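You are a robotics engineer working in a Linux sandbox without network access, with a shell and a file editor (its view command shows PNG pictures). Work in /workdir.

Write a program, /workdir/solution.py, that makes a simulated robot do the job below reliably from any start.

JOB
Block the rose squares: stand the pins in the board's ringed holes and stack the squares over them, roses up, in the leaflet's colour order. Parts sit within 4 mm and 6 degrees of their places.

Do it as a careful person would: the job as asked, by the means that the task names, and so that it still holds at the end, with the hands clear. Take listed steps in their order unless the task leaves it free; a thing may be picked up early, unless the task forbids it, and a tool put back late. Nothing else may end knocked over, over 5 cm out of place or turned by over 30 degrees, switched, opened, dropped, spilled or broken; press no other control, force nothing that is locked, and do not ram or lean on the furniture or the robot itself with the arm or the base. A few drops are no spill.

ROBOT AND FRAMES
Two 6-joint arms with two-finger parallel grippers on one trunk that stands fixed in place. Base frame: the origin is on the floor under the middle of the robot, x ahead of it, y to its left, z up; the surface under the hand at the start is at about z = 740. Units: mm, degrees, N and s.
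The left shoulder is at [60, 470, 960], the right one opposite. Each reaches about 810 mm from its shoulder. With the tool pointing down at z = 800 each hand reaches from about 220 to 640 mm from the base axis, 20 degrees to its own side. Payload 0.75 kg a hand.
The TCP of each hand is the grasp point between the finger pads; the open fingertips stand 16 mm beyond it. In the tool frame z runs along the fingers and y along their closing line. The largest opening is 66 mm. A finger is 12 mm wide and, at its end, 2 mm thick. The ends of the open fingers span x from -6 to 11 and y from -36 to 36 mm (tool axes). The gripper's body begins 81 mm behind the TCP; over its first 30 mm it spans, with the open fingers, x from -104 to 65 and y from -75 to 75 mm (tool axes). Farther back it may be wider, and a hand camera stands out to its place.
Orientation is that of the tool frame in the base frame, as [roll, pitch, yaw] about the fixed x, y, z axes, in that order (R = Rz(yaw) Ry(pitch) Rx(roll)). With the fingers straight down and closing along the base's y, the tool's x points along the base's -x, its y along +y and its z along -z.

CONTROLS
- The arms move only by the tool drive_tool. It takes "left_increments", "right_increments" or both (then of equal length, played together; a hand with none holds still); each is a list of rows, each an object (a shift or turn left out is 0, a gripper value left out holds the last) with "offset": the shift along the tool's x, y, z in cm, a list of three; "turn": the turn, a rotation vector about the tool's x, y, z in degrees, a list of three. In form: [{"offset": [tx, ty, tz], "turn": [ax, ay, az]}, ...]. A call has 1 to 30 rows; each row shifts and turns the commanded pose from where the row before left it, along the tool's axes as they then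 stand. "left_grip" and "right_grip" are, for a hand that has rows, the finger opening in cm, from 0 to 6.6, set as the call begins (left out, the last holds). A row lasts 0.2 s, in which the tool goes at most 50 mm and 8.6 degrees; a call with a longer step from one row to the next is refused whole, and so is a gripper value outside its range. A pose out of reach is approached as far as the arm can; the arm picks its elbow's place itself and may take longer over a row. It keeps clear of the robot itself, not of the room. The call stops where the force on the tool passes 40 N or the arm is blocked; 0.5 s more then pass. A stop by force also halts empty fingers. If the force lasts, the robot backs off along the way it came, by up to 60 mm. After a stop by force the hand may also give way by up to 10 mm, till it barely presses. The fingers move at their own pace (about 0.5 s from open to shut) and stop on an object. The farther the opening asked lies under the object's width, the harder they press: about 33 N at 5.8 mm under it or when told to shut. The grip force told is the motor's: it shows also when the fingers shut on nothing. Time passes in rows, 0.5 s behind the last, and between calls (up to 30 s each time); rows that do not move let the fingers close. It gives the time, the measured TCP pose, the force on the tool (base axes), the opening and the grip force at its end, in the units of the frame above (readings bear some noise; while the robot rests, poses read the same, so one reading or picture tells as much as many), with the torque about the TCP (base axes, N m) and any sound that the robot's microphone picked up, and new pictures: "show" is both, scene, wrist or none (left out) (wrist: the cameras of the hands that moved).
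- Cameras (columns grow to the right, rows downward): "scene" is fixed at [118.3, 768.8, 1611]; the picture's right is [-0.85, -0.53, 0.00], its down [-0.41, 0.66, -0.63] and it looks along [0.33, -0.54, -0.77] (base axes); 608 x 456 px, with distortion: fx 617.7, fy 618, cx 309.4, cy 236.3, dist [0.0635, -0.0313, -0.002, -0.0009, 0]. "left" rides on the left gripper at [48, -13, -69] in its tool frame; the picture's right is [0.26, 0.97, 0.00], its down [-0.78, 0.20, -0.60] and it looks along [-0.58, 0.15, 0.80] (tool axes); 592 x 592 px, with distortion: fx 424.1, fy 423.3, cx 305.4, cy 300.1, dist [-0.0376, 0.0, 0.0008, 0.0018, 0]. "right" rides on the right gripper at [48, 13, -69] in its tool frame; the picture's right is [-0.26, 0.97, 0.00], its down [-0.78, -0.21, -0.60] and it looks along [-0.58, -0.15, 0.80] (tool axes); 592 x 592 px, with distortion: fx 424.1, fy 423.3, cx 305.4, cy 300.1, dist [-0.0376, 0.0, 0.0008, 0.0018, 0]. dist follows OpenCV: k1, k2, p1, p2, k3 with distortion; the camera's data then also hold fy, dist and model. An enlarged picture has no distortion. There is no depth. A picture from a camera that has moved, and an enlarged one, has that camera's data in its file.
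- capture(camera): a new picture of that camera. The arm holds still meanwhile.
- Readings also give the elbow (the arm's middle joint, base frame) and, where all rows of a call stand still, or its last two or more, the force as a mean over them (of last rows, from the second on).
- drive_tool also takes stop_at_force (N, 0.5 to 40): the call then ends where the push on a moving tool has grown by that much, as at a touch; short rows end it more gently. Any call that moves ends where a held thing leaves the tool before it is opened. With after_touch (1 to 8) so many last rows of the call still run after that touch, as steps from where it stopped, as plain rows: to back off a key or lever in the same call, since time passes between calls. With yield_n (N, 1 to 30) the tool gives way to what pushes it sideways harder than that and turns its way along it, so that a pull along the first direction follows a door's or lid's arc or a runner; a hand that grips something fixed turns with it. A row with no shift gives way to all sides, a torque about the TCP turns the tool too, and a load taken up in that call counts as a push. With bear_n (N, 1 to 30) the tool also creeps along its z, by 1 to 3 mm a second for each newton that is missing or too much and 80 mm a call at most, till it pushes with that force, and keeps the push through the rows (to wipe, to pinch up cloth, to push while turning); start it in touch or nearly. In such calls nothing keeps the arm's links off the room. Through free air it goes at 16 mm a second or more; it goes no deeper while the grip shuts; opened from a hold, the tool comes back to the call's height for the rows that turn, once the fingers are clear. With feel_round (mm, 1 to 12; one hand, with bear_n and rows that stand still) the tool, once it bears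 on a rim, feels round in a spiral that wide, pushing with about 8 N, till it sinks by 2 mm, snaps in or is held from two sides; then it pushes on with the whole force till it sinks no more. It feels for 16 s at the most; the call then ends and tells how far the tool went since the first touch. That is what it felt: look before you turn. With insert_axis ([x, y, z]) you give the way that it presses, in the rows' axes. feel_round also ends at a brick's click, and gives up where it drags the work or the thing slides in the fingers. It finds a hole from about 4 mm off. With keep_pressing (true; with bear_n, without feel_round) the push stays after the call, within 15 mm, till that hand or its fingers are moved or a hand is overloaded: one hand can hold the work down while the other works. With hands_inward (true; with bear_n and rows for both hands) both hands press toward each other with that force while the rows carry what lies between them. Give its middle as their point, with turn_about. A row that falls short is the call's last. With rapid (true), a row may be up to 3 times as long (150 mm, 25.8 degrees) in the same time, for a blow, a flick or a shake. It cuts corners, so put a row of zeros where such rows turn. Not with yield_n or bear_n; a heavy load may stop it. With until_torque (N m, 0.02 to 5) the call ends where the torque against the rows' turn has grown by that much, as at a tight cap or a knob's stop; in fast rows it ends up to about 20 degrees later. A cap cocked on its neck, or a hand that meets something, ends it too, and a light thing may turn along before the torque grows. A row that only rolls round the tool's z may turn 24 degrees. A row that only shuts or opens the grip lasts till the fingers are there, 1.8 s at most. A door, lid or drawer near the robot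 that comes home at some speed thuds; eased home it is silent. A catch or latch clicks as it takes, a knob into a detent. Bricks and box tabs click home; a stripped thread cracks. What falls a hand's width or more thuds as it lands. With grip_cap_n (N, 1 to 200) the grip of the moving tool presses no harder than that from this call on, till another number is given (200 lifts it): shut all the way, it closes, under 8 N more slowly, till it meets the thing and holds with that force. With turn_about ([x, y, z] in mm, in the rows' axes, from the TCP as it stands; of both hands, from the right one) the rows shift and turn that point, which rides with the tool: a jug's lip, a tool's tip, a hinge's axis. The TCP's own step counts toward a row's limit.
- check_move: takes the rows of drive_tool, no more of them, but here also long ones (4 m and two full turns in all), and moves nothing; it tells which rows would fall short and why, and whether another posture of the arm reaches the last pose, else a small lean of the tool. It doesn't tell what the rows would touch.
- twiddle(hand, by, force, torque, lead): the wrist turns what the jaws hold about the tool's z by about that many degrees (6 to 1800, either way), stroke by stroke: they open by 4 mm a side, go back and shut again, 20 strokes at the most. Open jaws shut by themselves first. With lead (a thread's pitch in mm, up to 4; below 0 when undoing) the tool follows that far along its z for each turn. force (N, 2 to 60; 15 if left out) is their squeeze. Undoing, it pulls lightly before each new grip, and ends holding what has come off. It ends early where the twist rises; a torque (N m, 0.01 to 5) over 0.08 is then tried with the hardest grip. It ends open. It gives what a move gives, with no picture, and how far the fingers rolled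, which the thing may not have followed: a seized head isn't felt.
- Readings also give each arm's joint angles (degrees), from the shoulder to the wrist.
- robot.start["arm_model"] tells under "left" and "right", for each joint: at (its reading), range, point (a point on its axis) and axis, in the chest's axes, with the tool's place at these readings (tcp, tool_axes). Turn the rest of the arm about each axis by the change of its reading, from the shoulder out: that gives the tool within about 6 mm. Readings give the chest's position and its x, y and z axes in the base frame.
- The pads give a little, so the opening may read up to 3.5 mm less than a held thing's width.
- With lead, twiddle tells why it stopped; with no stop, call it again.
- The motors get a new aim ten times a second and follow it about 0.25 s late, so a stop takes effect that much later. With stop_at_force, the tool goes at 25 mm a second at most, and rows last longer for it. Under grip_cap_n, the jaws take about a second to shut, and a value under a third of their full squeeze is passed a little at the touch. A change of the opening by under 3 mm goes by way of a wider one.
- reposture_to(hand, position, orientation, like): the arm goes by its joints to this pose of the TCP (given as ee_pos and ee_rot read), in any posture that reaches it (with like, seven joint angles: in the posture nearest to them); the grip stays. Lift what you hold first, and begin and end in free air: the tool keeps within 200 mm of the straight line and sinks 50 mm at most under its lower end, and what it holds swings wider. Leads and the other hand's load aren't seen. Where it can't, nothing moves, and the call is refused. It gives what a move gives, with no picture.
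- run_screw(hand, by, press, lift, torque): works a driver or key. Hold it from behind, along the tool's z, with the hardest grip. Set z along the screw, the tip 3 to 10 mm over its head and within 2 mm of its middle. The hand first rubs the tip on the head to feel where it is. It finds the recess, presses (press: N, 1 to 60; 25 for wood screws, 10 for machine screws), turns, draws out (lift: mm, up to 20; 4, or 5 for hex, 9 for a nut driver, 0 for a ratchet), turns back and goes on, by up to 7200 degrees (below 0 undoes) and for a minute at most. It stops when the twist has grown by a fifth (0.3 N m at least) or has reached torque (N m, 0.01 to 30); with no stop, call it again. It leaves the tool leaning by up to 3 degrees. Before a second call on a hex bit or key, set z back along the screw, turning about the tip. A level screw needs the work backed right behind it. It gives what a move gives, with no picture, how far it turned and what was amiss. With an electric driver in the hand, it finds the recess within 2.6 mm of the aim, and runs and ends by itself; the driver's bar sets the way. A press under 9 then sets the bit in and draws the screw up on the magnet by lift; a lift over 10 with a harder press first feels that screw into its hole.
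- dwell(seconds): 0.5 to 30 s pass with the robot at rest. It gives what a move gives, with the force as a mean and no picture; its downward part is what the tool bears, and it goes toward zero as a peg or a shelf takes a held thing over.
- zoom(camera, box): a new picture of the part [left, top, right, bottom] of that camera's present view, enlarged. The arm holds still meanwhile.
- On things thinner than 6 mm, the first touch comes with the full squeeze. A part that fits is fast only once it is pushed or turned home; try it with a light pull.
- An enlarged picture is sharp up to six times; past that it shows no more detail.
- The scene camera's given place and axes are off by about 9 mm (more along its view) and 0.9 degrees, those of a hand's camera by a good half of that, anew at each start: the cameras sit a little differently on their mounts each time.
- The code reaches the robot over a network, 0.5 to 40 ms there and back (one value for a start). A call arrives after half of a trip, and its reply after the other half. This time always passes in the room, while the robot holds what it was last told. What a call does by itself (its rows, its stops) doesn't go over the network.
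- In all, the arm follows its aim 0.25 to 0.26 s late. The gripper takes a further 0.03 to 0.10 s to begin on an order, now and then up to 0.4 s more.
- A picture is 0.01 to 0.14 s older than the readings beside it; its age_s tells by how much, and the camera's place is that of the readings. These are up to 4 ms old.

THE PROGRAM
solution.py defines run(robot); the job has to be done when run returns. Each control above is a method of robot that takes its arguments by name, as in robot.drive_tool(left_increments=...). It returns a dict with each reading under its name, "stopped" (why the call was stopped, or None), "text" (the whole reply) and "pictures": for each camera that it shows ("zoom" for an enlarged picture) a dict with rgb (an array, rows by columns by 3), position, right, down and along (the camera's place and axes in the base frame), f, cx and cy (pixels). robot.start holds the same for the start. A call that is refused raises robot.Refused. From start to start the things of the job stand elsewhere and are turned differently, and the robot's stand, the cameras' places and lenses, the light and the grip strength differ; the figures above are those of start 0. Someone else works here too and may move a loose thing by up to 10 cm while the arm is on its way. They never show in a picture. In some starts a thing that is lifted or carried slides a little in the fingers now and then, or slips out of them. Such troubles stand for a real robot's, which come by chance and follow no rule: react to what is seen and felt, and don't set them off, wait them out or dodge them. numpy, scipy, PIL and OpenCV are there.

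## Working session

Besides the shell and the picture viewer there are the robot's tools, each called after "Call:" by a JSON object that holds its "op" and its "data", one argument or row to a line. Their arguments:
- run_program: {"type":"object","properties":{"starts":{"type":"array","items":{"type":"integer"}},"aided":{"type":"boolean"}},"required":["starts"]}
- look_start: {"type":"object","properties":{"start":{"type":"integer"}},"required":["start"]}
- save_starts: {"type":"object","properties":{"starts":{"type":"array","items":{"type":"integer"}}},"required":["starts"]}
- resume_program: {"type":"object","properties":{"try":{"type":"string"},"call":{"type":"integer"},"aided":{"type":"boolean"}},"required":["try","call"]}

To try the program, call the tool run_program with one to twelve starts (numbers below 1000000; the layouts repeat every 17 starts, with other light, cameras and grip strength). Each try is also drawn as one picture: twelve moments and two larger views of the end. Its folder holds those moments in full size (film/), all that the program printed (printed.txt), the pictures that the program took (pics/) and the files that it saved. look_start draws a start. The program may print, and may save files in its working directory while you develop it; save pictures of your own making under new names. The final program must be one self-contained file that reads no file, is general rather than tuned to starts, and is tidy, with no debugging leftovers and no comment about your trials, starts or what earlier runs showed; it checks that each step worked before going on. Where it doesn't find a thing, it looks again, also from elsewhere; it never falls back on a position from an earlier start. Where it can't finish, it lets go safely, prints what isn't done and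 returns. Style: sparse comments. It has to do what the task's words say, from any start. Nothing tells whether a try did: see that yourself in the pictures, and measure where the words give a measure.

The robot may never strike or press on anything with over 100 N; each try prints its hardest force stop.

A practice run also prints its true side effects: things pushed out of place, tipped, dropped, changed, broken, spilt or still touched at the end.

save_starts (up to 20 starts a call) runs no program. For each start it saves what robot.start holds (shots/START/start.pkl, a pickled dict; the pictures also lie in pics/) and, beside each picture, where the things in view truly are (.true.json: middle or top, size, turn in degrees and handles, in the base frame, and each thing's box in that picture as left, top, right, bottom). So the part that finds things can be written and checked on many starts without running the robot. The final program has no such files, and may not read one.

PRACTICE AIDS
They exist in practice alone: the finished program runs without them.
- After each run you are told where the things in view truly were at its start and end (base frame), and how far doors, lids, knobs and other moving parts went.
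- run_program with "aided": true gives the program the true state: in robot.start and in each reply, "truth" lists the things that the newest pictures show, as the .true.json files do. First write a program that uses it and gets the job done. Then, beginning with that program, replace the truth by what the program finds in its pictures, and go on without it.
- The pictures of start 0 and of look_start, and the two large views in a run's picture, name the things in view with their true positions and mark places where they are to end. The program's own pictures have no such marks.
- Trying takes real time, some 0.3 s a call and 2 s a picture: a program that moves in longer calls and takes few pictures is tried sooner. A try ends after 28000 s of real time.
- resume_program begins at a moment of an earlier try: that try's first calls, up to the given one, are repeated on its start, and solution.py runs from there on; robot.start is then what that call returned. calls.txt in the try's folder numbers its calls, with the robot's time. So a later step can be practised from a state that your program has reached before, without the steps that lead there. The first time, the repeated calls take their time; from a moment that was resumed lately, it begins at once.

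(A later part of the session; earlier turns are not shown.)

```bash
cd /workdir && cat src/c_things.py src/d_board.py src/e_hand.py
```

```text
# ---------------------------------------------------------------- flat things

class Slab:
    """A rectangular thing of one colour. Its frame lies at the middle of its underside."""

    def __init__(self, name, half, thickness, hue, saturation, band=None, eyelets=()):
        self.name, self.half, self.thickness = name, np.array(half, float), thickness
        self.hue, self.saturation, self.band = hue, saturation, band
        self.period = 90 if half[0] == half[1] else 180
        points, normals = [], []
        for k, sign in itertools.product((0, 1), (-1, 1)):
            out, along = sign * np.eye(3)[k], np.eye(3)[1 - k]
            for s in np.linspace(-1, 1, 30) * (half[1 - k] - 7):
                points.append(out * half[k] + s * along)
                normals.append(out)
        for eyelet, angle in itertools.product(eyelets, range(0, 360, 30)):
            out = turn([0, 0, angle])[0]
            points.append(eyelet - EYELET * out)
            normals.append(out)
        self.points, self.normals = np.array(points), np.array(normals)
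        self.pose = None

    def likeness(self, view):
        """1 where the picture has this thing's colour, -1 where it has not."""
        hue, saturation, _ = cv2.split(cv2.cvtColor(cv2.GaussianBlur(view.rgb, (0, 0), 0.8) + 6, cv2.COLOR_RGB2HSV))
        (hue_from, hue_to), (low, high) = self.hue, self.saturation
        inside = np.minimum(((hue_to - hue_from) / 2 - abs(wrap(hue - (hue_from + hue_to) / 2))) / 2,
                            np.minimum(saturation - low, high - saturation) / 0.04)
        return np.clip(inside, -1, 1).astype(np.float32)

    def spot(self, view, around, half):
        """Search a region of the table: the best match (0 to 1) and its pose."""
        scale, half = 0.4, np.ceil(np.array(half) / 5) * 5
        frame = pose(p=[*around[:2], TABLE + 0.7 * self.thickness])
        plan = view.plan(frame, half, scale, self.likeness(view) * view.open)
        reach = int((norm(self.half) + 30) * scale)
        y, x = np.mgrid[-reach:reach + 1, -reach:reach + 1] / scale
        best = (-1, None)
        for yaw in np.arange(0, self.period, 5 if self.band is None else 7.5):
            local = np.stack([x, y], -1) @ turn([0, 0, yaw])[:2, :2]
            beyond = (abs(local) - self.half).max(-1)
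            own = (beyond < 0) & (beyond > -(self.band or 25))
            other = (beyond > 2 + self.thickness / 4) & (beyond < 10 + self.thickness / 2)
            if self.band:
                other |= (beyond < -self.band - 3) & (beyond > -self.band - 10)
            match = cv2.filter2D(plan, -1, own / own.sum() - other / other.sum(), borderType=cv2.BORDER_CONSTANT)
            _, score, _, at = cv2.minMaxLoc(match)
            if score / 2 > best[0]:
                best = (score / 2, flat_pose(*(frame[:2, 3] + np.array(at) / scale - half), TABLE, yaw))
        return best

    def edges(self, view, T, reach, colour):
        """Where the outline truly lies, within reach of where a pose puts it."""
        eye = carry(inverse(T), view.eye)
        near = np.einsum("ij,ij->i", eye - self.points, self.normals) > 0
        points = self.points + np.where(near, 0, self.thickness)[:, None] * UP
        step = max(0.2, reach / 15)
        offsets, width = np.arange(-23, 24) * step, 8
        pixels = view.pixels(carry(T, points[:, None] + offsets[:, None] * self.normals[:, None]))
        seen = sample(view.open, pixels) > 0.99
        gap = norm(chroma(sample(view.rgb, pixels)) - colour, -1)
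        sums = np.pad(np.cumsum(np.minimum(gap, 0.45), 1), ((0, 0), (1, 0)))
        inner, outer = (sums[:, width:-width] - sums[:, :-2 * width]), (sums[:, 2 * width:] - sums[:, width:-width])
        rows, at = np.arange(len(points)), (outer - inner).argmax(1)
        window = at[:, None] + np.arange(2 * width)
        profile = gap[rows[:, None], window]
        low, high = np.median(profile[:, :5], 1), np.median(profile[:, -4:], 1)
        good = seen[rows[:, None], window].all(1) & (high - low > 0.15) & (low < 0.36) & (at > 0) & (at < 31)
        share = np.clip((high[:, None] - profile) / np.maximum(high - low, 0.01)[:, None], 0, 1)
        found = offsets[at] + (share.sum(1) - 0.5) * step
        places = carry(T, points + found[:, None] * self.normals)
        return points[good], self.normals[good], places[good], seen[:, 15:32].all(1).sum()

    def fit(self, view, guess, spread, reaches=(6, 3, 2)):
        """Fit the outline, keeping to about spread (mm and degrees) of the guess: the pose, or None."""
        likeness, x, T = self.likeness(view) * view.open, np.zeros(6), guess
        for reach in reaches:
            inside = view.pixels(carry(T, self.points - 6 * self.normals + self.thickness * UP))[None]
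            own = sample(likeness, inside) > 0
            if own.sum() < 12:
                return None
            colour = np.median(chroma(sample(view.rgb, inside))[own], 0)
            points, normals, places, seen = self.edges(view, T, reach, colour)
            if len(points) < 20:
                return None
            planes = np.cross(places - view.eye, np.cross(UP, normals) @ T[:3, :3].T)
            planes /= norm(planes, 1)[:, None]

            def misfit(x):
                return np.einsum("ij,ij->i", carry(guess @ nudge(x), points) - view.eye, planes)

            for _ in range(5):
                error = misfit(x)
                J = np.array([misfit(x + 0.01 * e) - error for e in np.eye(6)]).T / 0.01
                weights = 0.5 / (1 + (error / (0.25 * reach)) ** 2) ** 2
                A = J.T @ (J * weights[:, None]) + np.diag(np.power(spread, -2.0))
                x -= np.linalg.solve(A, J.T @ (weights * error) + x / np.square(spread))
            T = guess @ nudge(x)
        fitting = abs(misfit(x)) < 0.8 + norm(T[:3, 3] - view.eye) / view.K[0, 0]
        self.support = fitting.sum(), seen, np.sqrt(np.diag(np.linalg.inv(A)))
        sure = np.sqrt(np.diag(np.linalg.inv(A)))[[0, 1, 5]].max() < 1.5
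        return T if sure and fitting.sum() > max(20, 0.4 * seen) else None


def square(name, size, hue, saturation):
    half, band = {"large": (50.0, 12.5), "small": (40.0, 15.0)}[size]
    thing = Slab(name, (half, half), 3.0, hue, saturation, band, corners(half - 10, half - 10))
    thing.size = size
    return thing


def corners(x, y):
    return np.array([[-x, -y, 0], [-x, y, 0], [x, -y, 0], [x, y, 0]], float)


def leaflet_order():
    return [square("teal", "large", (165, 200), (0.25, 2)), square("blue", "small", (205, 240), (0.3, 2)),
            square("yellow", "large", (37, 58), (0.45, 2)), square("orange", "small", (10, 30), (0.55, 2)),
            square("purple", "large", (258, 298), (0.25, 2)), square("green", "small", (90, 135), (0.25, 2)),
            square("pink", "large", (325, 358), (0.22, 0.62))]


def make_board():
    return Slab("board", (130, 80), DECK, (28, 44), (0.35, 0.75))


def make_holder():
    return Slab("pin block", (80, 33), DECK, (2, 29), (0.2, 0.66))


EYELET = 4.6
SLOTS = np.array([[x, y, DECK] for x in (-60, -20, 20, 60) for y in (-18, 18)])


# ---------------------------------------------------------------- the board's holes

HOLES = np.array([[x, y, DECK] for x in range(-110, 111, 20) for y in range(-60, 61, 20)])
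RINGS = {"large": corners(40, 40) + [-70, 0, DECK], "small": corners(30, 30) + [60, -10, DECK]}
CHAMFER = 0.7


def hole_pixels(view, board, window):
    scale, deck = 3, board @ pose(p=DECK * UP)
    plan, seen = view.plan(deck, (130, 80), scale), view.plan(deck, (130, 80), scale, view.open)
    grey = np.log(plan[..., 0] + plan[..., 1] + 8)
    radius = np.hypot(*np.mgrid[-15:16, -15:16]) / scale
    core, rim = (radius < 2.6).astype(np.float32), ((radius > 3.2) & (radius < 4.4)).astype(np.float32)
    darkness = cv2.filter2D(grey, -1, rim / rim.sum() - core / core.sum())
    angles, radii = np.arange(16) * np.pi / 8, np.arange(1.2, 4.6, 0.1)
    spokes = np.c_[np.cos(angles), np.sin(angles)]
    w, points, places = int(window * scale), [], []
    for hole in HOLES:
        j, i = ((hole[:2] + [130, 80]) * scale).astype(int)
        patch = darkness[i - w:i + w + 1, j - w:j + w + 1]
        di, dj = np.unravel_index(patch.argmax(), patch.shape)
        if patch[di, dj] < 0.17 or min(di, dj) == 0 or max(di, dj) == 2 * w or seen[i, j] < 1:
            continue
        middle = np.array([j + dj - w, i + di - w])
        profile = sample(grey, middle + scale * spokes[:, None] * radii[None, :, None])
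        around = profile[:, -6:].mean(1)
        red, green, blue = plan[middle[1] - 14:middle[1] + 15, middle[0] - 14:middle[0] + 15].mean((0, 1))
        if np.ptp(around) > 0.45 or blue > 0.75 * red or not 0.6 * red < green < 0.95 * red:
            continue
        rise = np.maximum(np.diff(np.exp(profile - around[:, None]), axis=1), 0) ** 3
        edge = rise @ (radii[:-1] + 0.05) / (rise.sum(1) + 1e-12)
        points.append(hole - CHAMFER * UP)
        places.append([*(middle / scale - [130, 80] + spokes.T @ edge / 8), 0])
    return np.array(points), view.pixels(carry(deck, np.reshape(places, (-1, 3))))


def track_board(view, board, windows=(6, 2.5, 1.5)):
    """Fit the grid of holes from a guess good to a few millimetres: (pose, points, pixels) or None."""
    for window in windows:
        points, pixels = hole_pixels(view, board, window)
        for _ in range(3):
            if len(points) < 10 or np.linalg.svd(points - points.mean(0))[1][1] < 30:
                return None
            board = view.locate(points, pixels, board)
            error = norm(view.pixels(carry(board, points)) - pixels, 1)
            good = error < max(2.5 * np.median(error), 0.5)
            points, pixels = points[good], pixels[good]
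    millimetres = np.median(error) * norm(board[:3, 3] - view.eye) / view.K[0, 0]
    return (board, points, pixels) if millimetres < 0.45 and lean_of(board[:3, 2]) < 10 else None


def rings_seen(view, board):
    """How many of the red and blue rings show where they belong."""
    angles = np.arange(12) * np.pi / 6
    circle = np.c_[np.cos(angles), np.sin(angles), 0 * angles]
    points = np.vstack(list(RINGS.values()))
    ring, wood = (np.median(chroma(sample(view.rgb, view.pixels(carry(board, points[:, None] + r * circle)))), 1)
                  for r in (6.3, 10))
    return ((ring - wood)[:4, 0] > 0.25).sum() + ((ring - wood)[4:, 1] > 0.5).sum()


def find_bare_board(view, slab, guess):
    """From a rough pose: the outline, then the holes, then by the rings which way round it lies."""
    outline = slab.fit(view, guess, (20, 20, 15, 4, 4, 10), (15, 10, 6, 4))
    for flip in (0, 180) if outline is not None else ():
        found = track_board(view, outline @ flat_pose(0, 0, 0, flip))
        if found and rings_seen(view, found[0]) >= 3:
            return found
    return None


# ---------------------------------------------------------------- the hand's shape

# Sections of a finger: z, its span in x, and its span in y beyond half the opening.
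FINGER = np.array([[-76, -21, 19, 0, 27], [-60, -21, 19, 7, 27], [-50, -30, 26, 7, 26], [-38, -26, 18, 5.7, 24],
                   [0, -9, 11, 1.7, 9], [16, -5.5, 5.5, 0, 2]])
BODY = np.array([[[-22, -75, -95], [19, 75, -73]], [[-36, -75, -115], [30, 75, -90]],
                 [[43, -23, -94], [64, -7, -72]], [[19, -23, -92], [43, -7, -82]],
                 [[-110, -25, -138], [-36, 25, -92]]], float)


def shell(low, high, spacing):
    """Points on the faces of a box; a flat box gives its outline."""
    low, high = np.asarray(low, float), np.asarray(high, float)
    axes = [np.linspace(a, b, int(np.ceil((b - a) / spacing)) + 1) for a, b in zip(low, high)]
    points = np.stack(np.meshgrid(*axes), -1).reshape(-1, 3)
    return points[(((points == low) | (points == high)) & (high > low)).any(1)]


def finger_shell():
    rings = []
    for z in np.arange(16, -77, -4):
        x0, x1, y0, y1 = (np.interp(z, FINGER[:, 0], column) for column in FINGER.T[1:])
        rings.append(shell([x0, y0, z], [x1, y1, z], 5))
    return np.vstack(rings)


FINGER_SHELL = finger_shell()
BODY_SHELL = np.vstack([shell(*box, 7) for box in BODY])


def hand_shell(side, opening):
    finger = FINGER_SHELL + [0, opening / 2, 0]
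    return np.vstack([finger, finger * [1, -1, 1], BODY_SHELL * [1, 1 if side == "left" else -1, 1]])


def clearance(points, pins, slabs):
    """The least gap from points to upright pins, given by their tops, and to things lying on the table."""
    points, gap = points[points[:, 2] < PIN_TOP + 20], 20.0
    if not len(points):
        return gap
    for top in pins:
        away = points - top
        away[:, 2] = np.maximum(away[:, 2], 0)
        gap = min(gap, np.sqrt(np.einsum("ij,ij->i", away, away).min()) - PIN_RADIUS)
    for slab in slabs:
        local = carry(inverse(slab.pose), points)
        gap = min(gap, np.maximum((abs(local[:, :2]) - slab.half).max(1), local[:, 2] - slab.thickness).min())
    return gap


def headroom(points, pins, margin):
    """How far points may sink before they come within a margin of upright pins."""
    room = np.inf
    for top in pins:
        near = np.square(points[:, :2] - top[:2]).sum(1) < (PIN_RADIUS + margin) ** 2
        room = min(room, points[near, 2].min(initial=np.inf) - top[2] - margin)
    return room


def fingertips(views):
    """Pixels of the open fingers' inner corners, from pictures with differing backgrounds."""
    value = cv2.GaussianBlur(np.median([view.rgb.max(2) for view in views], 0), (0, 0), 0.8)
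    dark = value < 0.45 * np.median(value[:150]) + 0.55 * np.percentile(value, 12)
    _, labels, stats, middles = cv2.connectedComponentsWithStats(dark.astype(np.uint8))
    pixels = []
    for side in (-1, 1):
        label = 1 + np.argmax(stats[1:, 4] * (side * (middles[1:, 0] - value.shape[1] / 2) > 0))
        y, x = np.nonzero(labels == label)
        outermost = np.argsort(side * x + y)[:3]
        pixels.append([x[outermost].mean() - 0.7 * side, y[outermost].mean() - 0.7])
    return np.array(pixels)
```

```bash
cd /workdir && cat src/f_arm.py src/g_job.py; cat dev/x_common.py dev/x4.py dev/util.py dev/show.py dev/build.py
```

```text
# ---------------------------------------------------------------- the arms

LINKS = np.array([[0, 0, 0], [60, 0, 300], [0, 0, 200], [0, 0, 99.7], [0, 0, 104.7], [0, 0, 95.0]])
SIX = [0, 1, 3, 4, 5, 6]
TCP = np.zeros(3)
OPEN = 66.0
# Degrees by which a joint's command leads it: per millimetre of the hand's lever, and against its friction.
SAG = np.array([0, 0.00273, 0.00135, 0.0025, 0.0025, 0])
DRAG, DRAG_BY_LEVER = np.array([0.14, 0.485, 0.32, 0.1, 0.15, 0.12]), np.array([0, 0.0014, 0, 0, 0, 0])


class Camera:
    def __init__(self, robot, name):
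        self.robot, self.name = robot, name
        self.white = white_of(robot.start["pictures"][name]["rgb"])
        self.first = View(robot.start["pictures"][name])

    def shoot(self, box=None):
        if box is None:
            return View(self.robot.capture(camera=self.name)["pictures"][self.name], self.white)
        return View(self.robot.zoom(camera=self.name, box=box)["pictures"]["zoom"], self.white)

    def box(self, pixels, margin):
        """A square part of the picture round some pixels."""
        size = np.array(self.first.rgb.shape[1::-1])
        side = int(np.clip(np.ptp(pixels, axis=0).max() + 2 * margin, 100, size.min() - 1))
        corner = np.clip((pixels.min(0) + pixels.max(0) - side) / 2, 0, size - 1 - side).astype(int)
        return [*corner.tolist(), *(corner + side).tolist()]


class Arm:
    """One arm. Poses are true ones: the readings corrected by the calibrated joint offsets."""

    def __init__(self, robot, side):
        self.robot, self.side, self.camera = robot, side, Camera(robot, side)
        model = robot.start["arm_model"][side]
        self.shoulder = np.add(robot.start["chest position"], model["point"][1])
        spin = [0, 0, np.sign(model["axis"][0][2])]
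        self.axes = np.array([spin, [0, 1, 0], [0, 1, 0], spin, [0, 1, 0], spin])
        self.limits = np.array(model["range"])[SIX]
        self.offsets, self.trim = np.zeros(6), np.zeros((2, 6))
        self.take(robot.start)
        self.mount = self.told_mount = inverse(self.tool) @ self.camera.first.pose
        self.command = None

    def chain(self, q):
        R, p, axes, points = np.eye(3), self.shoulder, [], []
        for axis, link, angle in zip(self.axes, LINKS, q):
            axes.append(R @ axis)
            points.append(p)
            R = R @ turn(axis * angle)
            p = p + R @ link
        return pose(R, p), np.array(axes), np.array(points)

    def forward(self, q):
        return self.chain(q)[0]

    def wrist(self, T):
        return T[:3, 3] - LINKS[4:, 2].sum() * T[:3, 2] - self.shoulder

    def posture(self, T):
        """Joint angles for a pose, with the elbow up and the forearm rolled least; None if out of reach."""
        upper, fore = norm(LINKS[1]), LINKS[2, 2] + LINKS[3, 2]
        wrist = self.wrist(T)
        span, sign = norm(wrist), self.axes[0, 2]
        if not 170 < span < upper + fore - 7:
            return None
        crook = np.degrees(np.arctan2(LINKS[1, 0], LINKS[1, 2]))
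        rise = np.degrees(np.arccos((upper ** 2 + span ** 2 - fore ** 2) / (2 * upper * span)))
        bend = 180 - np.degrees(np.arccos((upper ** 2 + fore ** 2 - span ** 2) / (2 * upper * fore)))
        slope = lean_of(wrist) - rise
        frame = turn([0, 0, bearing(wrist)]) @ turn([0, slope + bend, 0])
        z = frame.T @ T[:3, 2]
        roll = wrap(bearing(z), 180) if norm(z[:2]) > 1e-6 else 0.0
        frame = frame @ turn([0, 0, roll])
        z = frame.T @ T[:3, 2]
        pitch = bearing([z[2], z[0]])
        twist = bearing((frame @ turn([0, pitch, 0])).T @ T[:3, 0])
        q = np.array([sign * bearing(wrist), slope - crook, bend + crook, sign * roll, pitch, sign * twist])
        return q if np.all((q > self.limits[:, 0] + 6) & (q < self.limits[:, 1] - 6)) else None

    def strain(self, T):
        """How awkward a pose is: near full stretch, or with the forearm rolled far."""
        q = self.posture(T)
        if q is None:
            return np.inf
        return max(0, norm(self.wrist(T)) - 570) / 6 + abs(q[3]) / 15 + abs(q[5]) / 60

    def radial(self, point):
        return bearing(point - self.shoulder)

    def solve(self, T, q, about=TCP, loose=False):
        """Joint angles near q that bring a point of the tool, and its axes, to those of T.

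        If loose, the turn about the vertical gives way where it would cost a roll of the forearm.
        """
        q, goal, roll = np.array(q, float), carry(T, about), q[3]
        weights = np.array([3, 3, 0.2 if loose else 3])
        for _ in range(30):
            F, axes, points = self.chain(q)
            point = carry(F, about)
            J = np.vstack([np.radians(np.cross(axes, point - points).T), (weights * axes).T, 0.15 * np.eye(6)[3]])
            error = np.r_[goal - point, weights * turn_of(T[:3, :3] @ F[:3, :3].T), 0.15 * (roll - q[3])]
            step = np.linalg.solve(J.T @ J + 0.02 * np.eye(6), J.T @ error)
            q += step / max(1, abs(step).max() / 12)
            if abs(step).max() < 0.003:
                break
        return q

    def take(self, reply):
        R = Rotation.from_euler("xyz", reply[self.side + "_ee_rot"], degrees=True).as_matrix()
        angles = np.array(reply[self.side + "_joint angles"])[SIX]
        self.q_read = self.solve(pose(R, reply[self.side + "_ee_pos"]), angles)
        self.width, self.stopped, self.at_rest = reply[self.side + "_gripper_width"], reply["stopped"], False

    @property
    def q(self):
        return self.q_read + self.offsets

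    @property
    def tool(self):
        return self.forward(self.q)

    def look(self, at=None, margin=20):
        """A picture taken at rest; with points, an enlarged one round them."""
        if not self.at_rest:
            self.take(self.robot.dwell(seconds=0.5))
            self.at_rest = True
        place = self.tool @ self.mount
        box = None if at is None else self.camera.box(self.camera.first.project(carry(inverse(place), at)), margin)
        view = self.camera.shoot(box)
        view.pose, view.q_read = place, self.q_read
        for side in (-1, 1):
            view.cover(carry(self.tool, (FINGER_SHELL + [0, self.width / 2, 0]) * [1, side, 1])[FINGER_SHELL[:, 2] > -62])
        return view

    def aim(self, q, way=0):
        """The command that holds a posture, or brings the joints to it moving the given way."""
        T, axes, points = self.chain(q)
        lever = -np.einsum("ij,ij->i", np.cross(carry(T, [0, 0, -110]) - points, UP), axes)
        return q - self.offsets - SAG * lever + self.trim[0] + way * (DRAG + DRAG_BY_LEVER * abs(lever) + self.trim[1])

    def swing(self, q):
        """Go by the joints, through free air. This also makes the commanded pose known."""
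        aim = self.aim(q, np.sign(q - self.q) * (abs(q - self.q) > 0.3))
        T = self.forward(aim)
        angles = Rotation.from_matrix(T[:3, :3]).as_euler("xyz", degrees=True)
        self.take(self.robot.reposture_to(hand=self.side, position=T[:3, 3].tolist(), orientation=angles.tolist(),
                                          like=np.insert(aim, 2, 0).tolist()))
        self.command = self.aim(self.q) if self.stopped else aim

    def drive(self, aims, grip=None, **options):
        """Play a list of commanded joint angles; tells whether they ran to the end."""
        rows, T = [], self.forward(self.command)
        for aim in aims:
            begin, end = T, self.forward(aim)
            step = inverse(begin) @ end
            parts = int(max(norm(step[:3, 3]) / 48, norm(turn_of(step)) / 8.2)) + 1
            for i in range(parts):
                step = inverse(T) @ blend(begin, end, (i + 1) / parts)
                rows.append({"offset": (step[:3, 3] / 10).tolist(), "turn": turn_of(step).tolist()})
                T = T @ step
        if grip is not None:
            options[self.side + "_grip"] = grip / 10
        for first in range(0, len(rows), 30):
            self.take(self.robot.drive_tool(**{self.side + "_increments": rows[first:first + 30]}, **options))
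            if self.stopped:
                self.command = self.aim(self.q)
                return False
        self.command = aims[-1]
        return True

    def move(self, T, step=25.0, about=TCP, loose=False, free=True, **options):
        """Go in a straight line, leading each joint by its friction; in free air, learn the leads."""
        q = last = first = self.q
        begin, end = self.tool, self.forward(self.solve(T, q, about, loose))
        count = int(max(norm(end[:3, 3] - begin[:3, 3]) / step, norm(turn_of(inverse(begin) @ end)) / 6)) + 1
        aims, way = [], np.zeros(6)
        for i in range(count):
            q = self.solve(blend(begin, end, (i + 1) / count), q, about)
            moving = abs(q - last) > 0.03
            way, last = np.where(moving, np.sign(q - last), way), np.where(moving, q, last)
            aims.append(self.aim(q, way))
        done = self.drive(aims + [aims[-1], self.aim(q)], **options)
        if done and free:
            error = np.clip(self.q - q, -0.5, 0.5) * (abs(self.q - first) > 0.1) * abs(way)
            self.trim = np.clip(self.trim - 0.1 * np.array([error, error * way]), [[-1.5], [-0.3]], [[1.5], [1]])
        return done

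    def settle(self, T, within=0.8, about=TCP, tries=6, **how):
        for _ in range(tries):
            self.move(T, about=about, **how)
            error = carry(self.tool, about) - carry(T, about)
            twist = 0 if how.get("loose") else norm(turn_of(inverse(T) @ self.tool))
            if max(norm(error[:2]), abs(error[2]) / 1.5, twist) < within:
                return True
        return False

    def rise(self, by, **how):
        return self.move(shifted(self.tool, by * UP), loose=True, **how)

    def grip(self, opening, **options):
        return self.drive([self.aim(self.q)] * 4, grip=opening, **options)

    def vantage(self, target, distance, tilt=0, swerve=0, lowest=PIN_TOP + 45):
        """A posture from which the camera sees a point, a little above the fingers in its picture."""
        sight = self.mount @ [0, -0.26 * distance, 0.966 * distance, 1]
        for lean in range(int(tilt), 65, 3):
            R = hand_axes(self.radial(target) + swerve, lean)
            T = pose(R, target - R @ sight[:3])
            T[2, 3] = max(T[2, 3], lowest)
            if self.posture(T) is not None and norm(self.wrist(T)) < 585:
                return self.posture(T)
        return None

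    def calibrate(self, sightings, board, tips=None):
        """Fit the joint offsets, the camera's mount and the board's pose to its holes and to the fingertips."""
        spread = np.r_[0.3, 1, 1, 3, 3, 3, 6, 6, 6, 0.6, 0.6, 0.6, 50, 50, 2, 10]
        board = flat_pose(*board[:2, 3], TABLE, yaw_of(board))

        def unpack(x):
            return x[:6], self.told_mount @ nudge(x[6:12]), shifted(board, x[12:15]) @ flat_pose(0, 0, 0, x[15])

        def misses(T, points, pixels):
            local, lens = carry(T, points), self.camera.first
            return ((lens.project(local) - pixels) * local[:, 2:] / lens.K[0, 0]).ravel()

        def misfit(x):
            offsets, mount, place = unpack(x)
            parts = [0.3 * x / spread]
            for view, points, pixels in sightings:
                T = inverse(self.forward(view.q_read + offsets) @ mount) @ place
                parts.append(misses(T, points, pixels) * 3 / len(points) ** 0.5)
            if tips is not None:
                parts.append(1.5 * misses(inverse(mount), TIP_CORNERS, tips))
            return np.concatenate(parts)

        fit = least_squares(misfit, np.zeros(16), x_scale=spread, max_nfev=30)
        self.offsets, self.mount, board = unpack(fit.x)
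        return board, norm(fit.fun[16:]) / 3 / len(sightings) ** 0.5


TIP_CORNERS = np.array([[5.5, -OPEN / 2, 16], [5.5, OPEN / 2, 16]])


# ---------------------------------------------------------------- the job

ON_TABLE = (10, 10, 2, 0.5, 0.5, 10)


class Bench:
    """The arms and what is known of the things on the table."""

    def __init__(self, robot):
        self.left, self.right = Arm(robot, "left"), Arm(robot, "right")
        self.scene, self.scene_fix = Camera(robot, "scene"), np.eye(4)
        self.board, self.holder, self.squares = make_board(), make_holder(), leaflet_order()
        self.stocked, self.standing = list(SLOTS), []

    def park(self, arm):
        reach = [110, -300, 60] if arm is self.left else [270, 0, 60]
        point = arm.shoulder + reach
        q = arm.posture(pose(hand_axes(arm.radial(point), 0), point))
        if abs(q - arm.q).max() > 4:
            arm.swing(q)

    def overview(self, at=None):
        self.park(self.right)
        self.park(self.left)
        place = self.scene_fix @ self.scene.first.pose
        box = None if at is None else self.scene.box(self.scene.first.project(carry(inverse(place), at)), 30)
        view = self.scene.shoot(box)
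        view.pose = place
        return view

    def survey(self, things):
        view = self.overview()
        for thing in things:
            score, T = thing.spot(view, (480, 80), (300, 600))
            thing.pose = T if score > 0.2 else None

    def calibrate(self, arm, guess, stands):
        sightings, views, board = [], [], guess
        for distance, tilt, swerve in stands:
            q = arm.vantage(carry(board, DECK * UP), distance, tilt, swerve)
            if q is None:
                continue
            arm.swing(q)
            view = arm.look()
            views.append(view)
            rough = board if sightings else self.board.spot(view, board[:3, 3], (260, 260))[1]
            found = find_bare_board(view, self.board, rough)
            if not found and len(sightings) > 2:
                found = track_board(view, board)
            if found:
                sightings.append((view, *found[1:]))
                board, _ = arm.calibrate(sightings, found[0])
        if len(sightings) < 3:
            return None
        board, error = arm.calibrate(sightings, board, fingertips(views))
        return board if error < 1.5 else None

    def prepare(self):
        self.survey([self.board, self.holder] + self.squares)
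        left = self.calibrate(self.left, self.board.pose, [(330, 0, 0), (260, 0, -40), (260, 0, 40), (220, 30, 0),
                                                           (200, 5, 0), (220, 20, 35), (220, 20, -35), (200, 45, 0)])
        self.park(self.left)
        right = self.calibrate(self.right, left, [(380, 0, 0), (330, 0, -30), (330, 0, 30), (300, 40, 0), (420, 20, 0)])
        self.park(self.right)
        # The two arms see the same board only with their waists' offsets put right.
        tangents = [np.radians(np.cross(UP, left[:3, 3] - arm.shoulder))[:2] for arm in (self.left, self.right)]
        turns = np.linalg.solve(np.c_[tangents[0], -tangents[1]], (right - left)[:2, 3])
        for arm, angle in zip((self.left, self.right), turns):
            arm.offsets[0] += angle * arm.axes[0, 2]
        self.board.pose = pose(p=self.left.shoulder) @ flat_pose(0, 0, 0, turns[0]) @ shifted(left, -self.left.shoulder)
        view = self.overview(carry(self.board.pose, HOLES))
        found = find_bare_board(view, self.board, self.board.spot(view, left[:3, 3], (220, 220))[1])
        if found:
            self.scene_fix = self.board.pose @ inverse(found[0])
        self.survey([self.holder] + self.squares)

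    def sight(self, arm, thing, distance=210):
        arm.swing(arm.vantage(carry(thing.pose, thing.thickness * UP), distance))
        view = arm.look()
        score, T = thing.spot(view, thing.pose[:3, 3], thing.half + 130)
        T = thing.fit(view, T, ON_TABLE, (8, 4, 2)) if score > 0.25 else None
        if T is not None:
            thing.pose = levelled(T)
        return T is not None
import pickle
np.set_printoptions(precision=2,suppress=True,linewidth=200)
LOG=[];TRUTH={}
def keep(tag,view,**kw):
    d=dict(view.__dict__);d['rgb']=cv2.imencode('.png',np.clip(view.rgb,0,255).astype(np.uint8))[1];d['open']=cv2.imencode('.png',view.open.astype(np.uint8))[1]
    LOG.append(dict(d,tag=tag,**kw));return view
def save(): pickle.dump(LOG,open('log.pkl','wb'))
def truth(reply,name): return [t for t in reply.get('truth',[]) if name in t['name']]
def tell(t): return '%s %s yaw %s tilt %s z %s'%(t['name'][:9],[int(x) for x in t['centre']],t['yaw'],t['tilt'],t['foot_top_z'])
class Spy:
    def __init__(s,r): s.r=r;s.start=r.start;s.Refused=r.Refused;s.truth=[];s.last=None
    def __getattr__(s,k):
        def f(**kw):
            o=getattr(s.r,k)(**kw);s.last=o
            if o.get('truth'): s.truth=o['truth']
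            if o.get('stopped'): print('  STOPPED',k,o['stopped'])
            return o
        return f
def near(robot,name,p,r=60): return [tell(t) for t in robot.truth if name in t['name'] and norm(np.array(t['centre'][:2])-p[:2])<r]
_cal=Arm.calibrate
def cal(self,S,board,tips=None):
    if tips is not None:
        _,e0=_cal(self,S,board);v=View.__new__(View);v.__dict__.update(self.camera.first.__dict__);v.pose=self.mount;r=v.rays(tips)
        hit=v.eye+r*((16-v.eye[2])/r[:,2])[:,None];print(self.side,len(S),'hand-eye only: rms %.2f'%e0,(inverse(self.told_mount)@self.mount)[:3,3],'tips at z16',hit[:,:2].ravel())
    B,e=_cal(self,S,board,tips)
    if tips is not None: print('   off',self.offsets,'mount',(inverse(self.told_mount)@self.mount)[:3,3],'rms %.2f'%e,B[:3,3])
    return B,e
Arm.calibrate=cal
_look=Arm.look
def look(self,*a,**k): return keep(TAG[0],_look(self,*a,**k),tool=self.tool,width=self.width,side=self.side)
Arm.look=look;TAG=['cal']
def run(robot):
    robot=Spy(robot);b=Bench(robot)
    try:
        b.prepare();print('waists',b.left.offsets[0],b.right.offsets[0],'board',b.board.pose[:3,3],yaw_of(b.board.pose),'fix',turn_of(b.scene_fix))
        keep('scene',b.overview());print([t['size'] for t in robot.truth if t['name']=='pin block']);T0=robot.truth
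        for th in[b.holder]+b.squares:
            t=min([t for t in T0 if t['name'][-5:] in('block','quare')],key=lambda t:norm(t['centre'][:2]-th.pose[:2,3]));e0=th.pose[:2,3]-t['centre'][:2]
            arm=b.left if th.pose[1,3]>20 else b.right;b.park(b.right if arm is b.left else b.left);TAG[0]=th.name;ok=b.sight(arm,th);LOG[-1]['T']=th.pose
            print(th.name,'scene',e0.round(0),ok,(th.pose[:3,3]-[*t['centre'][:2],740]).round(1),'%.1f'%wrap(yaw_of(th.pose)-t['yaw'],th.period),th.support[:2])
    finally: save()
import pickle,sys,glob,time; sys.path.insert(0,'/workdir/dev')
from S import *
from reach import things
from tile import tile
np.set_printoptions(precision=2,suppress=True,linewidth=200)
def mk(e):
    v=View.__new__(View);v.__dict__.update(e)
    if v.rgb.ndim<3: v.rgb=cv2.imdecode(e['rgb'],1);v.open=cv2.imdecode(e['open'],0).astype(np.float32)
    else: v.open=np.ones(v.rgb.shape[:2],np.float32)
    v.rgb=v.rgb.astype(np.float32);return v
def bgr(v): return np.ascontiguousarray(np.clip(v.rgb,0,255).astype(np.uint8)[...,::-1])
def dots(im,px,c=(0,255,0),r=1):
    for p in np.reshape(px,(-1,2)): cv2.circle(im,(int(np.clip(p[0],-1e4,1e4)*16),int(np.clip(p[1],-1e4,1e4)*16)),r*16,c,-1,cv2.LINE_AA,4)
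    return im
def label(im,s): cv2.putText(im,str(s),(5,22),0,.7,(0,0,0),4);cv2.putText(im,str(s),(5,22),0,.7,(0,255,255),2);return im
class Fake:
    def __init__(s,n): s.start=pickle.load(open(f'/workdir/shots/{n%17}/start.pkl','rb'))
def log(run): return pickle.load(open(glob.glob(f'/workdir/runs/{run}/log.pkl')[-1],'rb'))
from util import *
L=log(sys.argv[1])
if len(sys.argv)==2: print(' '.join('%d:%s'%(i,e['tag']) for i,e in enumerate(L)));sys.exit()
idx=eval(sys.argv[4])
if isinstance(idx,str): idx=[i for i,e in enumerate(L) if e['tag']==idx][:24]
tile([label(bgr(mk(L[i])),'%d %s'%(i,L[i]['tag'])) for i in idx],'/workdir/dev/t.png',int(sys.argv[2]),int(sys.argv[3]))
import glob,sys
parts=sorted(glob.glob('/workdir/src/*.py'))
def text(): return ''.join(open(p).read() for p in parts)
if __name__=='__main__':
    t=text()
    for e in sys.argv[1:]: t+='\n\n'+open(e).read()
    open('/workdir/solution.py','w').write(t.rstrip()+'\n')
    open('/workdir/dev/S.py','w').write(text())
    compile(t,'solution.py','exec')
```

View /workdir/start0/pics/000_scene.png

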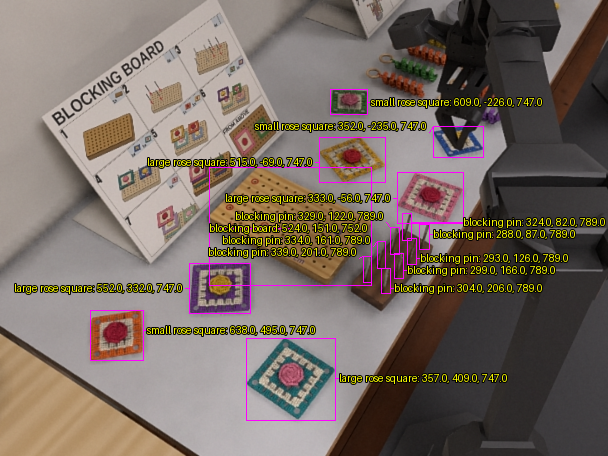

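```bash
cd /workdir && cat dev/p1.py dev/lay.py dev/reach.py dev/tile.py; cd dev; python3 lay.py; ls ../runs; ls ../runs/011_start2 ../runs/011_start6; cat ../runs/011_start6/printed.txt
```

```text
from util import *
import functools
HH=np.array([80,35.]);SL=np.array([[x,y,0.] for x in(-60,-20,20,60) for y in(-18,18)])
def world(s):
    T=things(s);b=[t for t in T if 'board' in t['name']][0];B=flat_pose(*b['centre'][:2],765,b['yaw'])
    P=[t for t in T if t['name']=='blocking pin'];c=np.mean([p['centre'] for p in P],0);H=flat_pose(*c[:2],765,P[0]['yaw'])
    return B,H,[t for t in T if 'square' in t['name']]
def ok(arm,T,span=592):
    q=arm.posture(T)
    if q is None or norm(T[:3,3]-199.7*T[:3,2]-arm.shoulder)>span: return None
    return q if np.all((q>arm.limits[:,0]+5)&(q<arm.limits[:,1]-5)) else None
def best(arm,p,t,sh,pins,blocks):
    o=(-99,None)
    for dh in(0,-10,10,-20,20,-30,30,-45,45):
        T=pose(hand_axes(bearing(p-arm.shoulder)+dh,t),p)
        if ok(arm,T) is None: continue
        c=min(clearance(carry(T,sh),pins,blocks),9)-abs(dh)/30
        if c>o[0]: o=(c,dh)
        if c>=9-(abs(dh)+10)/30: break
    return o
if __name__=='__main__':
  mode=sys.argv[1]
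  for s in range(17):
    arm=Arm(Fake(s),'left');B,H,_=world(s);blocks=[(B,BOARD_HALF),(H,HH)];D=lambda p:norm((p-arm.shoulder)[:2])
    rest=sorted(carry(H,SL+[0,0,66]),key=D);stand=[];sh=hand_shell('left',18)
    holes=[sorted(carry(B,RINGS[k]),key=D)[::-1] for k in RINGS];holes=holes[0]+holes[1]
    if mode=='far': holes.sort(key=D,reverse=True)
    o='%2d'%s;t0=time.time()
    for h in holes:
        bb=(-999,)
        for t in range(20,62,5):
            for L in(73,67,61,55):
                if L*np.sin(np.radians(t))>47: continue
                c,dh=best(arm,h+[0,0,L-13],t,sh,stand,blocks)
                if dh is None: continue
                for i,p in enumerate(rest[:4]):
                    if c-t/30<=bb[0]: break
                    c2,dh2=best(arm,p+[0,0,L-85],t,sh,rest[:i]+rest[i+1:],blocks)
                    sc=min(c,c2)-t/30
                    if sc>bb[0]: bb=(sc,i,t,L,c,dh,c2,dh2)
        if len(bb)==1: o+=' | NONE';continue
        rest.pop(bb[1]);stand.append(h+[0,0,66]);o+=' | t%d L%d %.0f/%d %.0f/%d'%bb[2:]
    print(o,'%.0fs'%(time.time()-t0))
from util import *
ims=[]
for s in range(17):
    v=View(Fake(s).start['pictures']['scene']);fr=flat_pose(480,80,742,0)
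    im=v.plan(fr,300,540,0.5)[...,::-1].copy()
    P=lambda x,y:(int((x-180)*.5),int((y+460)*.5))
    for c in((60,470),(60,-470)): cv2.circle(im,P(*c),int(690*.5),(0,255,255),1)
    for t in things(s):
        if 'pin' in t['name'] and 'block' not in t['name'].split()[-1]: cv2.circle(im,P(*t['centre'][:2]),2,(0,0,255),-1);continue
        c=carry(flat_pose(*t['centre'],t['yaw']),np.array([[1,1,0],[1,-1,0],[-1,-1,0],[-1,1,0]])*np.array(t['size'])/2)
        cv2.polylines(im,[np.array([P(*p[:2]) for p in c])],True,(255,0,255),1)
    im=np.ascontiguousarray(im.transpose(1,0,2)[::-1,::-1]);cv2.putText(im,str(s),(5,20),0,.7,(0,255,255),2);ims.append(im)
ims.append(ims[0]*0)
cv2.imwrite('dev/t.png',np.vstack([np.hstack(ims[i:i+3]) for i in range(0,18,3)]))
print(Fake(0).start['arm_model']['left']['range'],Fake(0).start['arm_model']['right']['range'])
print({(t['name'],tuple(t['size'])) for s in range(17) for t in things(s)})
import pickle, numpy as np, json
def things(s):
    t={}
    for c in ('scene','left','right'):
        for th in json.load(open(f'shots/{s}/pics/000_{c}.true.json'))['things']:
            t[(th['name'],tuple(th['centre']))]=th
    return list(t.values())
if __name__=='__main__':
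  for s in range(17):
    d=pickle.load(open(f'shots/{s}/start.pkl','rb'))
    L=np.array(d['arm_model']['left']['point'][1][:2]);R=np.array(d['arm_model']['right']['point'][1][:2])
    T=things(s)
    b=[t for t in T if 'board' in t['name']][0]
    a=np.radians(b['yaw']);M=np.array([[np.cos(a),-np.sin(a)],[np.sin(a),np.cos(a)]])
    f=lambda p:'%d/%d'%(np.linalg.norm(p[:2]-L),np.linalg.norm(p[:2]-R))
    g=lambda x,y:np.array(b['centre'][:2])+M@[x,y]
    print(s,L,R,'red',[f(g(x,y)) for x in(-110,-30) for y in(-40,40)],'blue',[f(g(x,y)) for x in(30,90) for y in(-40,20)])
    P=np.array([t['centre'] for t in T if 'pin' in t['name']])
    dl=np.linalg.norm(P[:,:2]-L,axis=1);dr=np.linalg.norm(P[:,:2]-R,axis=1)
    print('    stacks',f(g(-70,0)),f(g(60,-10)),'pins L %d-%d R %d-%d'%(dl.min(),dl.max(),dr.min(),dr.max()),'sq',[t['name'][0]+f(np.array(t['centre'])) for t in T if 'square' in t['name']])
import sys, cv2, numpy as np
def tile(files,out,cols=3,size=600):
    ims=[]
    for f in files:
        im=cv2.imread(f) if isinstance(f,str) else f
        s=size/max(im.shape[:2]); im=cv2.resize(im,None,fx=s,fy=s,interpolation=cv2.INTER_AREA if s<1 else cv2.INTER_CUBIC)
        c=np.zeros((size,size,3),np.uint8); c[:im.shape[0],:im.shape[1]]=im[:size,:size]
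        if isinstance(f,str): cv2.putText(c,f.split('/')[-1][:-4],(5,18),0,0.55,(0,255,255),2)
        ims.append(c)
    while len(ims)%cols: ims.append(np.zeros((size,size,3),np.uint8))
    cv2.imwrite(out,np.vstack([np.hstack(ims[i:i+cols]) for i in range(0,len(ims),cols)]))
if __name__=='__main__':
    tile(sys.argv[4:],sys.argv[1],int(sys.argv[2]),int(sys.argv[3]))
002_start1
003_start0
004_start2
005_start2
005_start4
006_start4
007_start4
008_start2
009_start13
009_start9
010_start26
010_start43
010_start9
011_start2
011_start6
../runs/011_start2:
calls.txt
film
film.png
log.pkl
pics
printed.txt
solution.py

../runs/011_start6:
calls.txt
film
film.png
log.pkl
pics
printed.txt
solution.py
left 8 hand-eye only: rms 0.20 [-4.69  3.35 -2.95] tips at z16 [  9.27 -33.13   9.13  32.87]
   off [-0.    0.24 -0.49 -1.14  1.78  0.07] mount [-5.73  6.92 -2.83] rms 0.40 [632.54 100.85 743.27]
right 4 hand-eye only: rms 0.14 [-0.52  2.28  2.17] tips at z16 [32.02 55.53 -4.11 11.93]
   off [ 0.01 -0.76  3.27 -2.26 -5.9  -0.36] mount [-4.83 -9.57 84.92] rms 14.35 [703.   134.27 739.18]
Traceback (most recent call last):
  File "solution.py", line 810, in run
    b.prepare();print('waists',b.left.offsets[0],b.right.offsets[0],'board',b.board.pose[:3,3],yaw_of(b.board.pose),'fix',turn_of(b.scene_fix))
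    ~~~~~~~~~^^
  File "solution.py", line 754, in prepare
    turns = np.linalg.solve(np.c_[tangents[0], -tangents[1]], (right - left)[:2, 3])
                                                               ~~~~~~^~~~~~
TypeError: unsupported operand type(s) for -: 'NoneType' and 'float'Traceback (most recent call last):
  File "/workdir/dev/lay.py", line 5, in <module>
    im=v.plan(fr,300,540,0.5)[...,::-1].copy()
       ~~~~~~^^^^^^^^^^^^^^^^
  File "/workdir/dev/S.py", line 152, in plan
    xs, ys = (np.arange(-h * scale, h * scale + 1) / scale for h in half)
                                                                    ^^^^
TypeError: 'int' object is not iterable
```

```bash
cd /workdir && sed -i 's/v.plan(fr,300,540,0.5)/v.plan(fr,(300,540),0.5)/' dev/lay.py && python3 dev/lay.py && python3 dev/reach.py && python3 dev/show.py 011_start6
```

```text
[[-175.0, 175.0], [-104.0, 70.0], [0.0, 0.0], [2.0, 178.0], [-175.0, 175.0], [-105.0, 126.0], [-175.0, 175.0]] [[-175.0, 175.0], [-104.0, 70.0], [0.0, 0.0], [2.0, 178.0], [-175.0, 175.0], [-105.0, 126.0], [-175.0, 175.0]]
{('large rose square', (100.0, 100.0, 15.0)), ('small rose square', (80.0, 80.0, 15.0)), ('blocking board', (260.0, 160.0, 25.0)), ('blocking pin', (5.0, 5.0, 85.0))}
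0 [ 60. 470.] [  60. -470.] red ['639/874', '677/814', '568/825', '610/761'] blue ['516/791', '550/741', '466/761', '503/709']
    stacks 622/818 508/750 pins L 359-469 R 601-726 sq ['l303/927', 'l705/606', 'l510/940', 'l592/495', 's763/374', 's578/1124', 's886/600']
1 [ 60. 470.] [  60. -470.] red ['493/894', '566/943', '532/831', '601/883'] blue ['568/785', '616/826', '607/742', '652/785']
    stacks 546/887 610/784 pins L 329-402 R 757-882 sq ['l334/991', 'l677/650', 'l569/1075', 'l577/573', 's739/485', 's508/1176', 's875/678']
2 [ 60. 470.] [  60. -470.] red ['491/811', '560/858', '538/745', '602/796'] blue ['578/698', '623/738', '622/653', '663/696']
    stacks 546/801 621/696 pins L 421-536 R 609-729 sq ['l323/819', 'l742/581', 'l459/932', 'l674/422', 's840/380', 's315/962', 's877/505']
3 [ 60. 470.] [  60. -470.] red ['484/788', '540/848', '547/736', '597/800'] blue ['597/700', '631/750', '649/668', '680/720']
    stacks 541/792 638/709 pins L 413-537 R 565-681 sq ['l316/879', 'l807/651', 'l513/959', 'l674/480', 's791/365', 's387/1049', 's881/496']
4 [ 60. 470.] [  60. -470.] red ['506/888', '578/939', '548/826', '615/881'] blue ['584/782', '631/825', '624/740', '669/786']
    stacks 560/883 626/783 pins L 412-531 R 617-736 sq ['l437/982', 'l747/692', 'l579/1037', 'l613/553', 's776/481', 's306/971', 's936/661']
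5 [ 60. 470.] [  60. -470.] red ['539/887', '616/927', '567/817', '641/861'] blue ['594/766', '647/800', '626/717', '676/753']
    stacks 590/872 635/758 pins L 413-532 R 670-781 sq ['l318/892', 'l768/660', 'l565/1001', 'l574/589', 's665/482', 's434/1049', 's820/474']
6 [ 60. 470.] [  60. -470.] red ['592/858', '663/912', '634/799', '701/856'] blue ['670/757', '718/802', '710/717', '755/764']
    stacks 646/855 712/759 pins L 502-621 R 551-667 sq ['l457/812', 'l884/650', 'l640/995', 'l721/496', 's888/398', 's531/1062', 's976/564']
7 [ 60. 470.] [  60. -470.] red ['602/718', '535/680', '565/787', '493/753'] blue ['543/841', '486/816', '527/895', '469/872']
    stacks 547/733 505/856 pins L 355-462 R 632-758 sq ['l259/952', 'l660/614', 'l496/1021', 'l637/482', 's772/400', 's383/1051', 's863/599']
8 [ 60. 470.] [  60. -470.] red ['497/865', '571/910', '536/798', '605/848'] blue ['571/750', '619/789', '610/704', '655/746']
    stacks 551/854 613/747 pins L 382-459 R 685-808 sq ['l322/902', 'l769/616', 'l462/1023', 'l652/489', 's771/380', 's296/1025', 's815/470']
9 [ 60. 470.] [  60. -470.] red ['441/821', '513/861', '485/751', '551/795'] blue ['524/700', '570/735', '566/651', '609/688']
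    stacks 496/806 566/693 pins L 407-519 R 569-695 sq ['l316/804', 'l721/629', 'l502/959', 'l622/476', 's747/366', 's365/1001', 's842/525']
10 [ 60. 470.] [  60. -470.] red ['444/895', '516/945', '488/833', '554/886'] blue ['526/788', '572/830', '568/745', '611/789']
    stacks 499/889 568/787 pins L 320-431 R 641-767 sq ['l311/887', 'l717/676', 'l625/1135', 'l584/558', 's725/422', 's365/1027', 's861/635']
11 [ 60. 470.] [  60. -470.] red ['497/814', '573/847', '530/740', '601/777'] blue ['560/686', '611/715', '596/633', '644/664']
    stacks 549/794 602/674 pins L 362-476 R 607-733 sq ['l274/881', 'l734/565', 'l530/942', 'l669/438', 's809/340', 's391/956', 's863/480']
12 [ 60. 470.] [  60. -470.] red ['468/854', '542/896', '506/785', '575/830'] blue ['541/735', '589/770', '579/686', '625/723']
    stacks 522/840 583/728 pins L 407-532 R 581-684 sq ['l302/863', 'l703/621', 'l485/1003', 'l644/456', 's766/347', 's308/1017', 's861/605']
13 [ 60. 470.] [  60. -470.] red ['485/851', '558/895', '525/783', '593/831'] blue ['560/734', '608/772', '599/687', '645/727']
    stacks 539/839 602/729 pins L 410-530 R 602-720 sq ['l302/890', 'l702/606', 'l518/1003', 'l634/471', 's747/352', 's359/1101', 's875/679']
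14 [ 60. 470.] [  60. -470.] red ['538/839', '609/889', '582/776', '648/830'] blue ['619/731', '666/774', '660/689', '704/734']
    stacks 593/833 662/731 pins L 436-556 R 630-741 sq ['l380/848', 'l765/640', 'l554/978', 'l683/516', 's803/401', 's393/998', 's924/577']
15 [ 60. 470.] [  60. -470.] red ['615/888', '693/930', '641/819', '716/866'] blue ['666/770', '720/806', '695/722', '747/760']
    stacks 665/875 706/764 pins L 462-575 R 635-752 sq ['l439/860', 'l854/694', 'l607/1006', 'l731/549', 's822/420', 's434/1043', 's948/592']
16 [ 60. 470.] [  60. -470.] red ['513/773', '576/826', '568/713', '626/770'] blue ['614/671', '653/715', '661/631', '698/678']
    stacks 570/770 656/673 pins L 424-548 R 571-670 sq ['l323/826', 'l825/641', 'l455/872', 'l698/441', 's844/304', 's420/988', 's887/508']
0:cal 1:cal 2:cal 3:cal 4:cal 5:cal 6:cal 7:cal 8:cal 9:cal 10:cal 11:cal 12:cal[ WARN:0@1.522] global loadsave.cpp:1063 imwrite_ Unsupported depth image for selected encoder is fallbacked to CV_8U.
```

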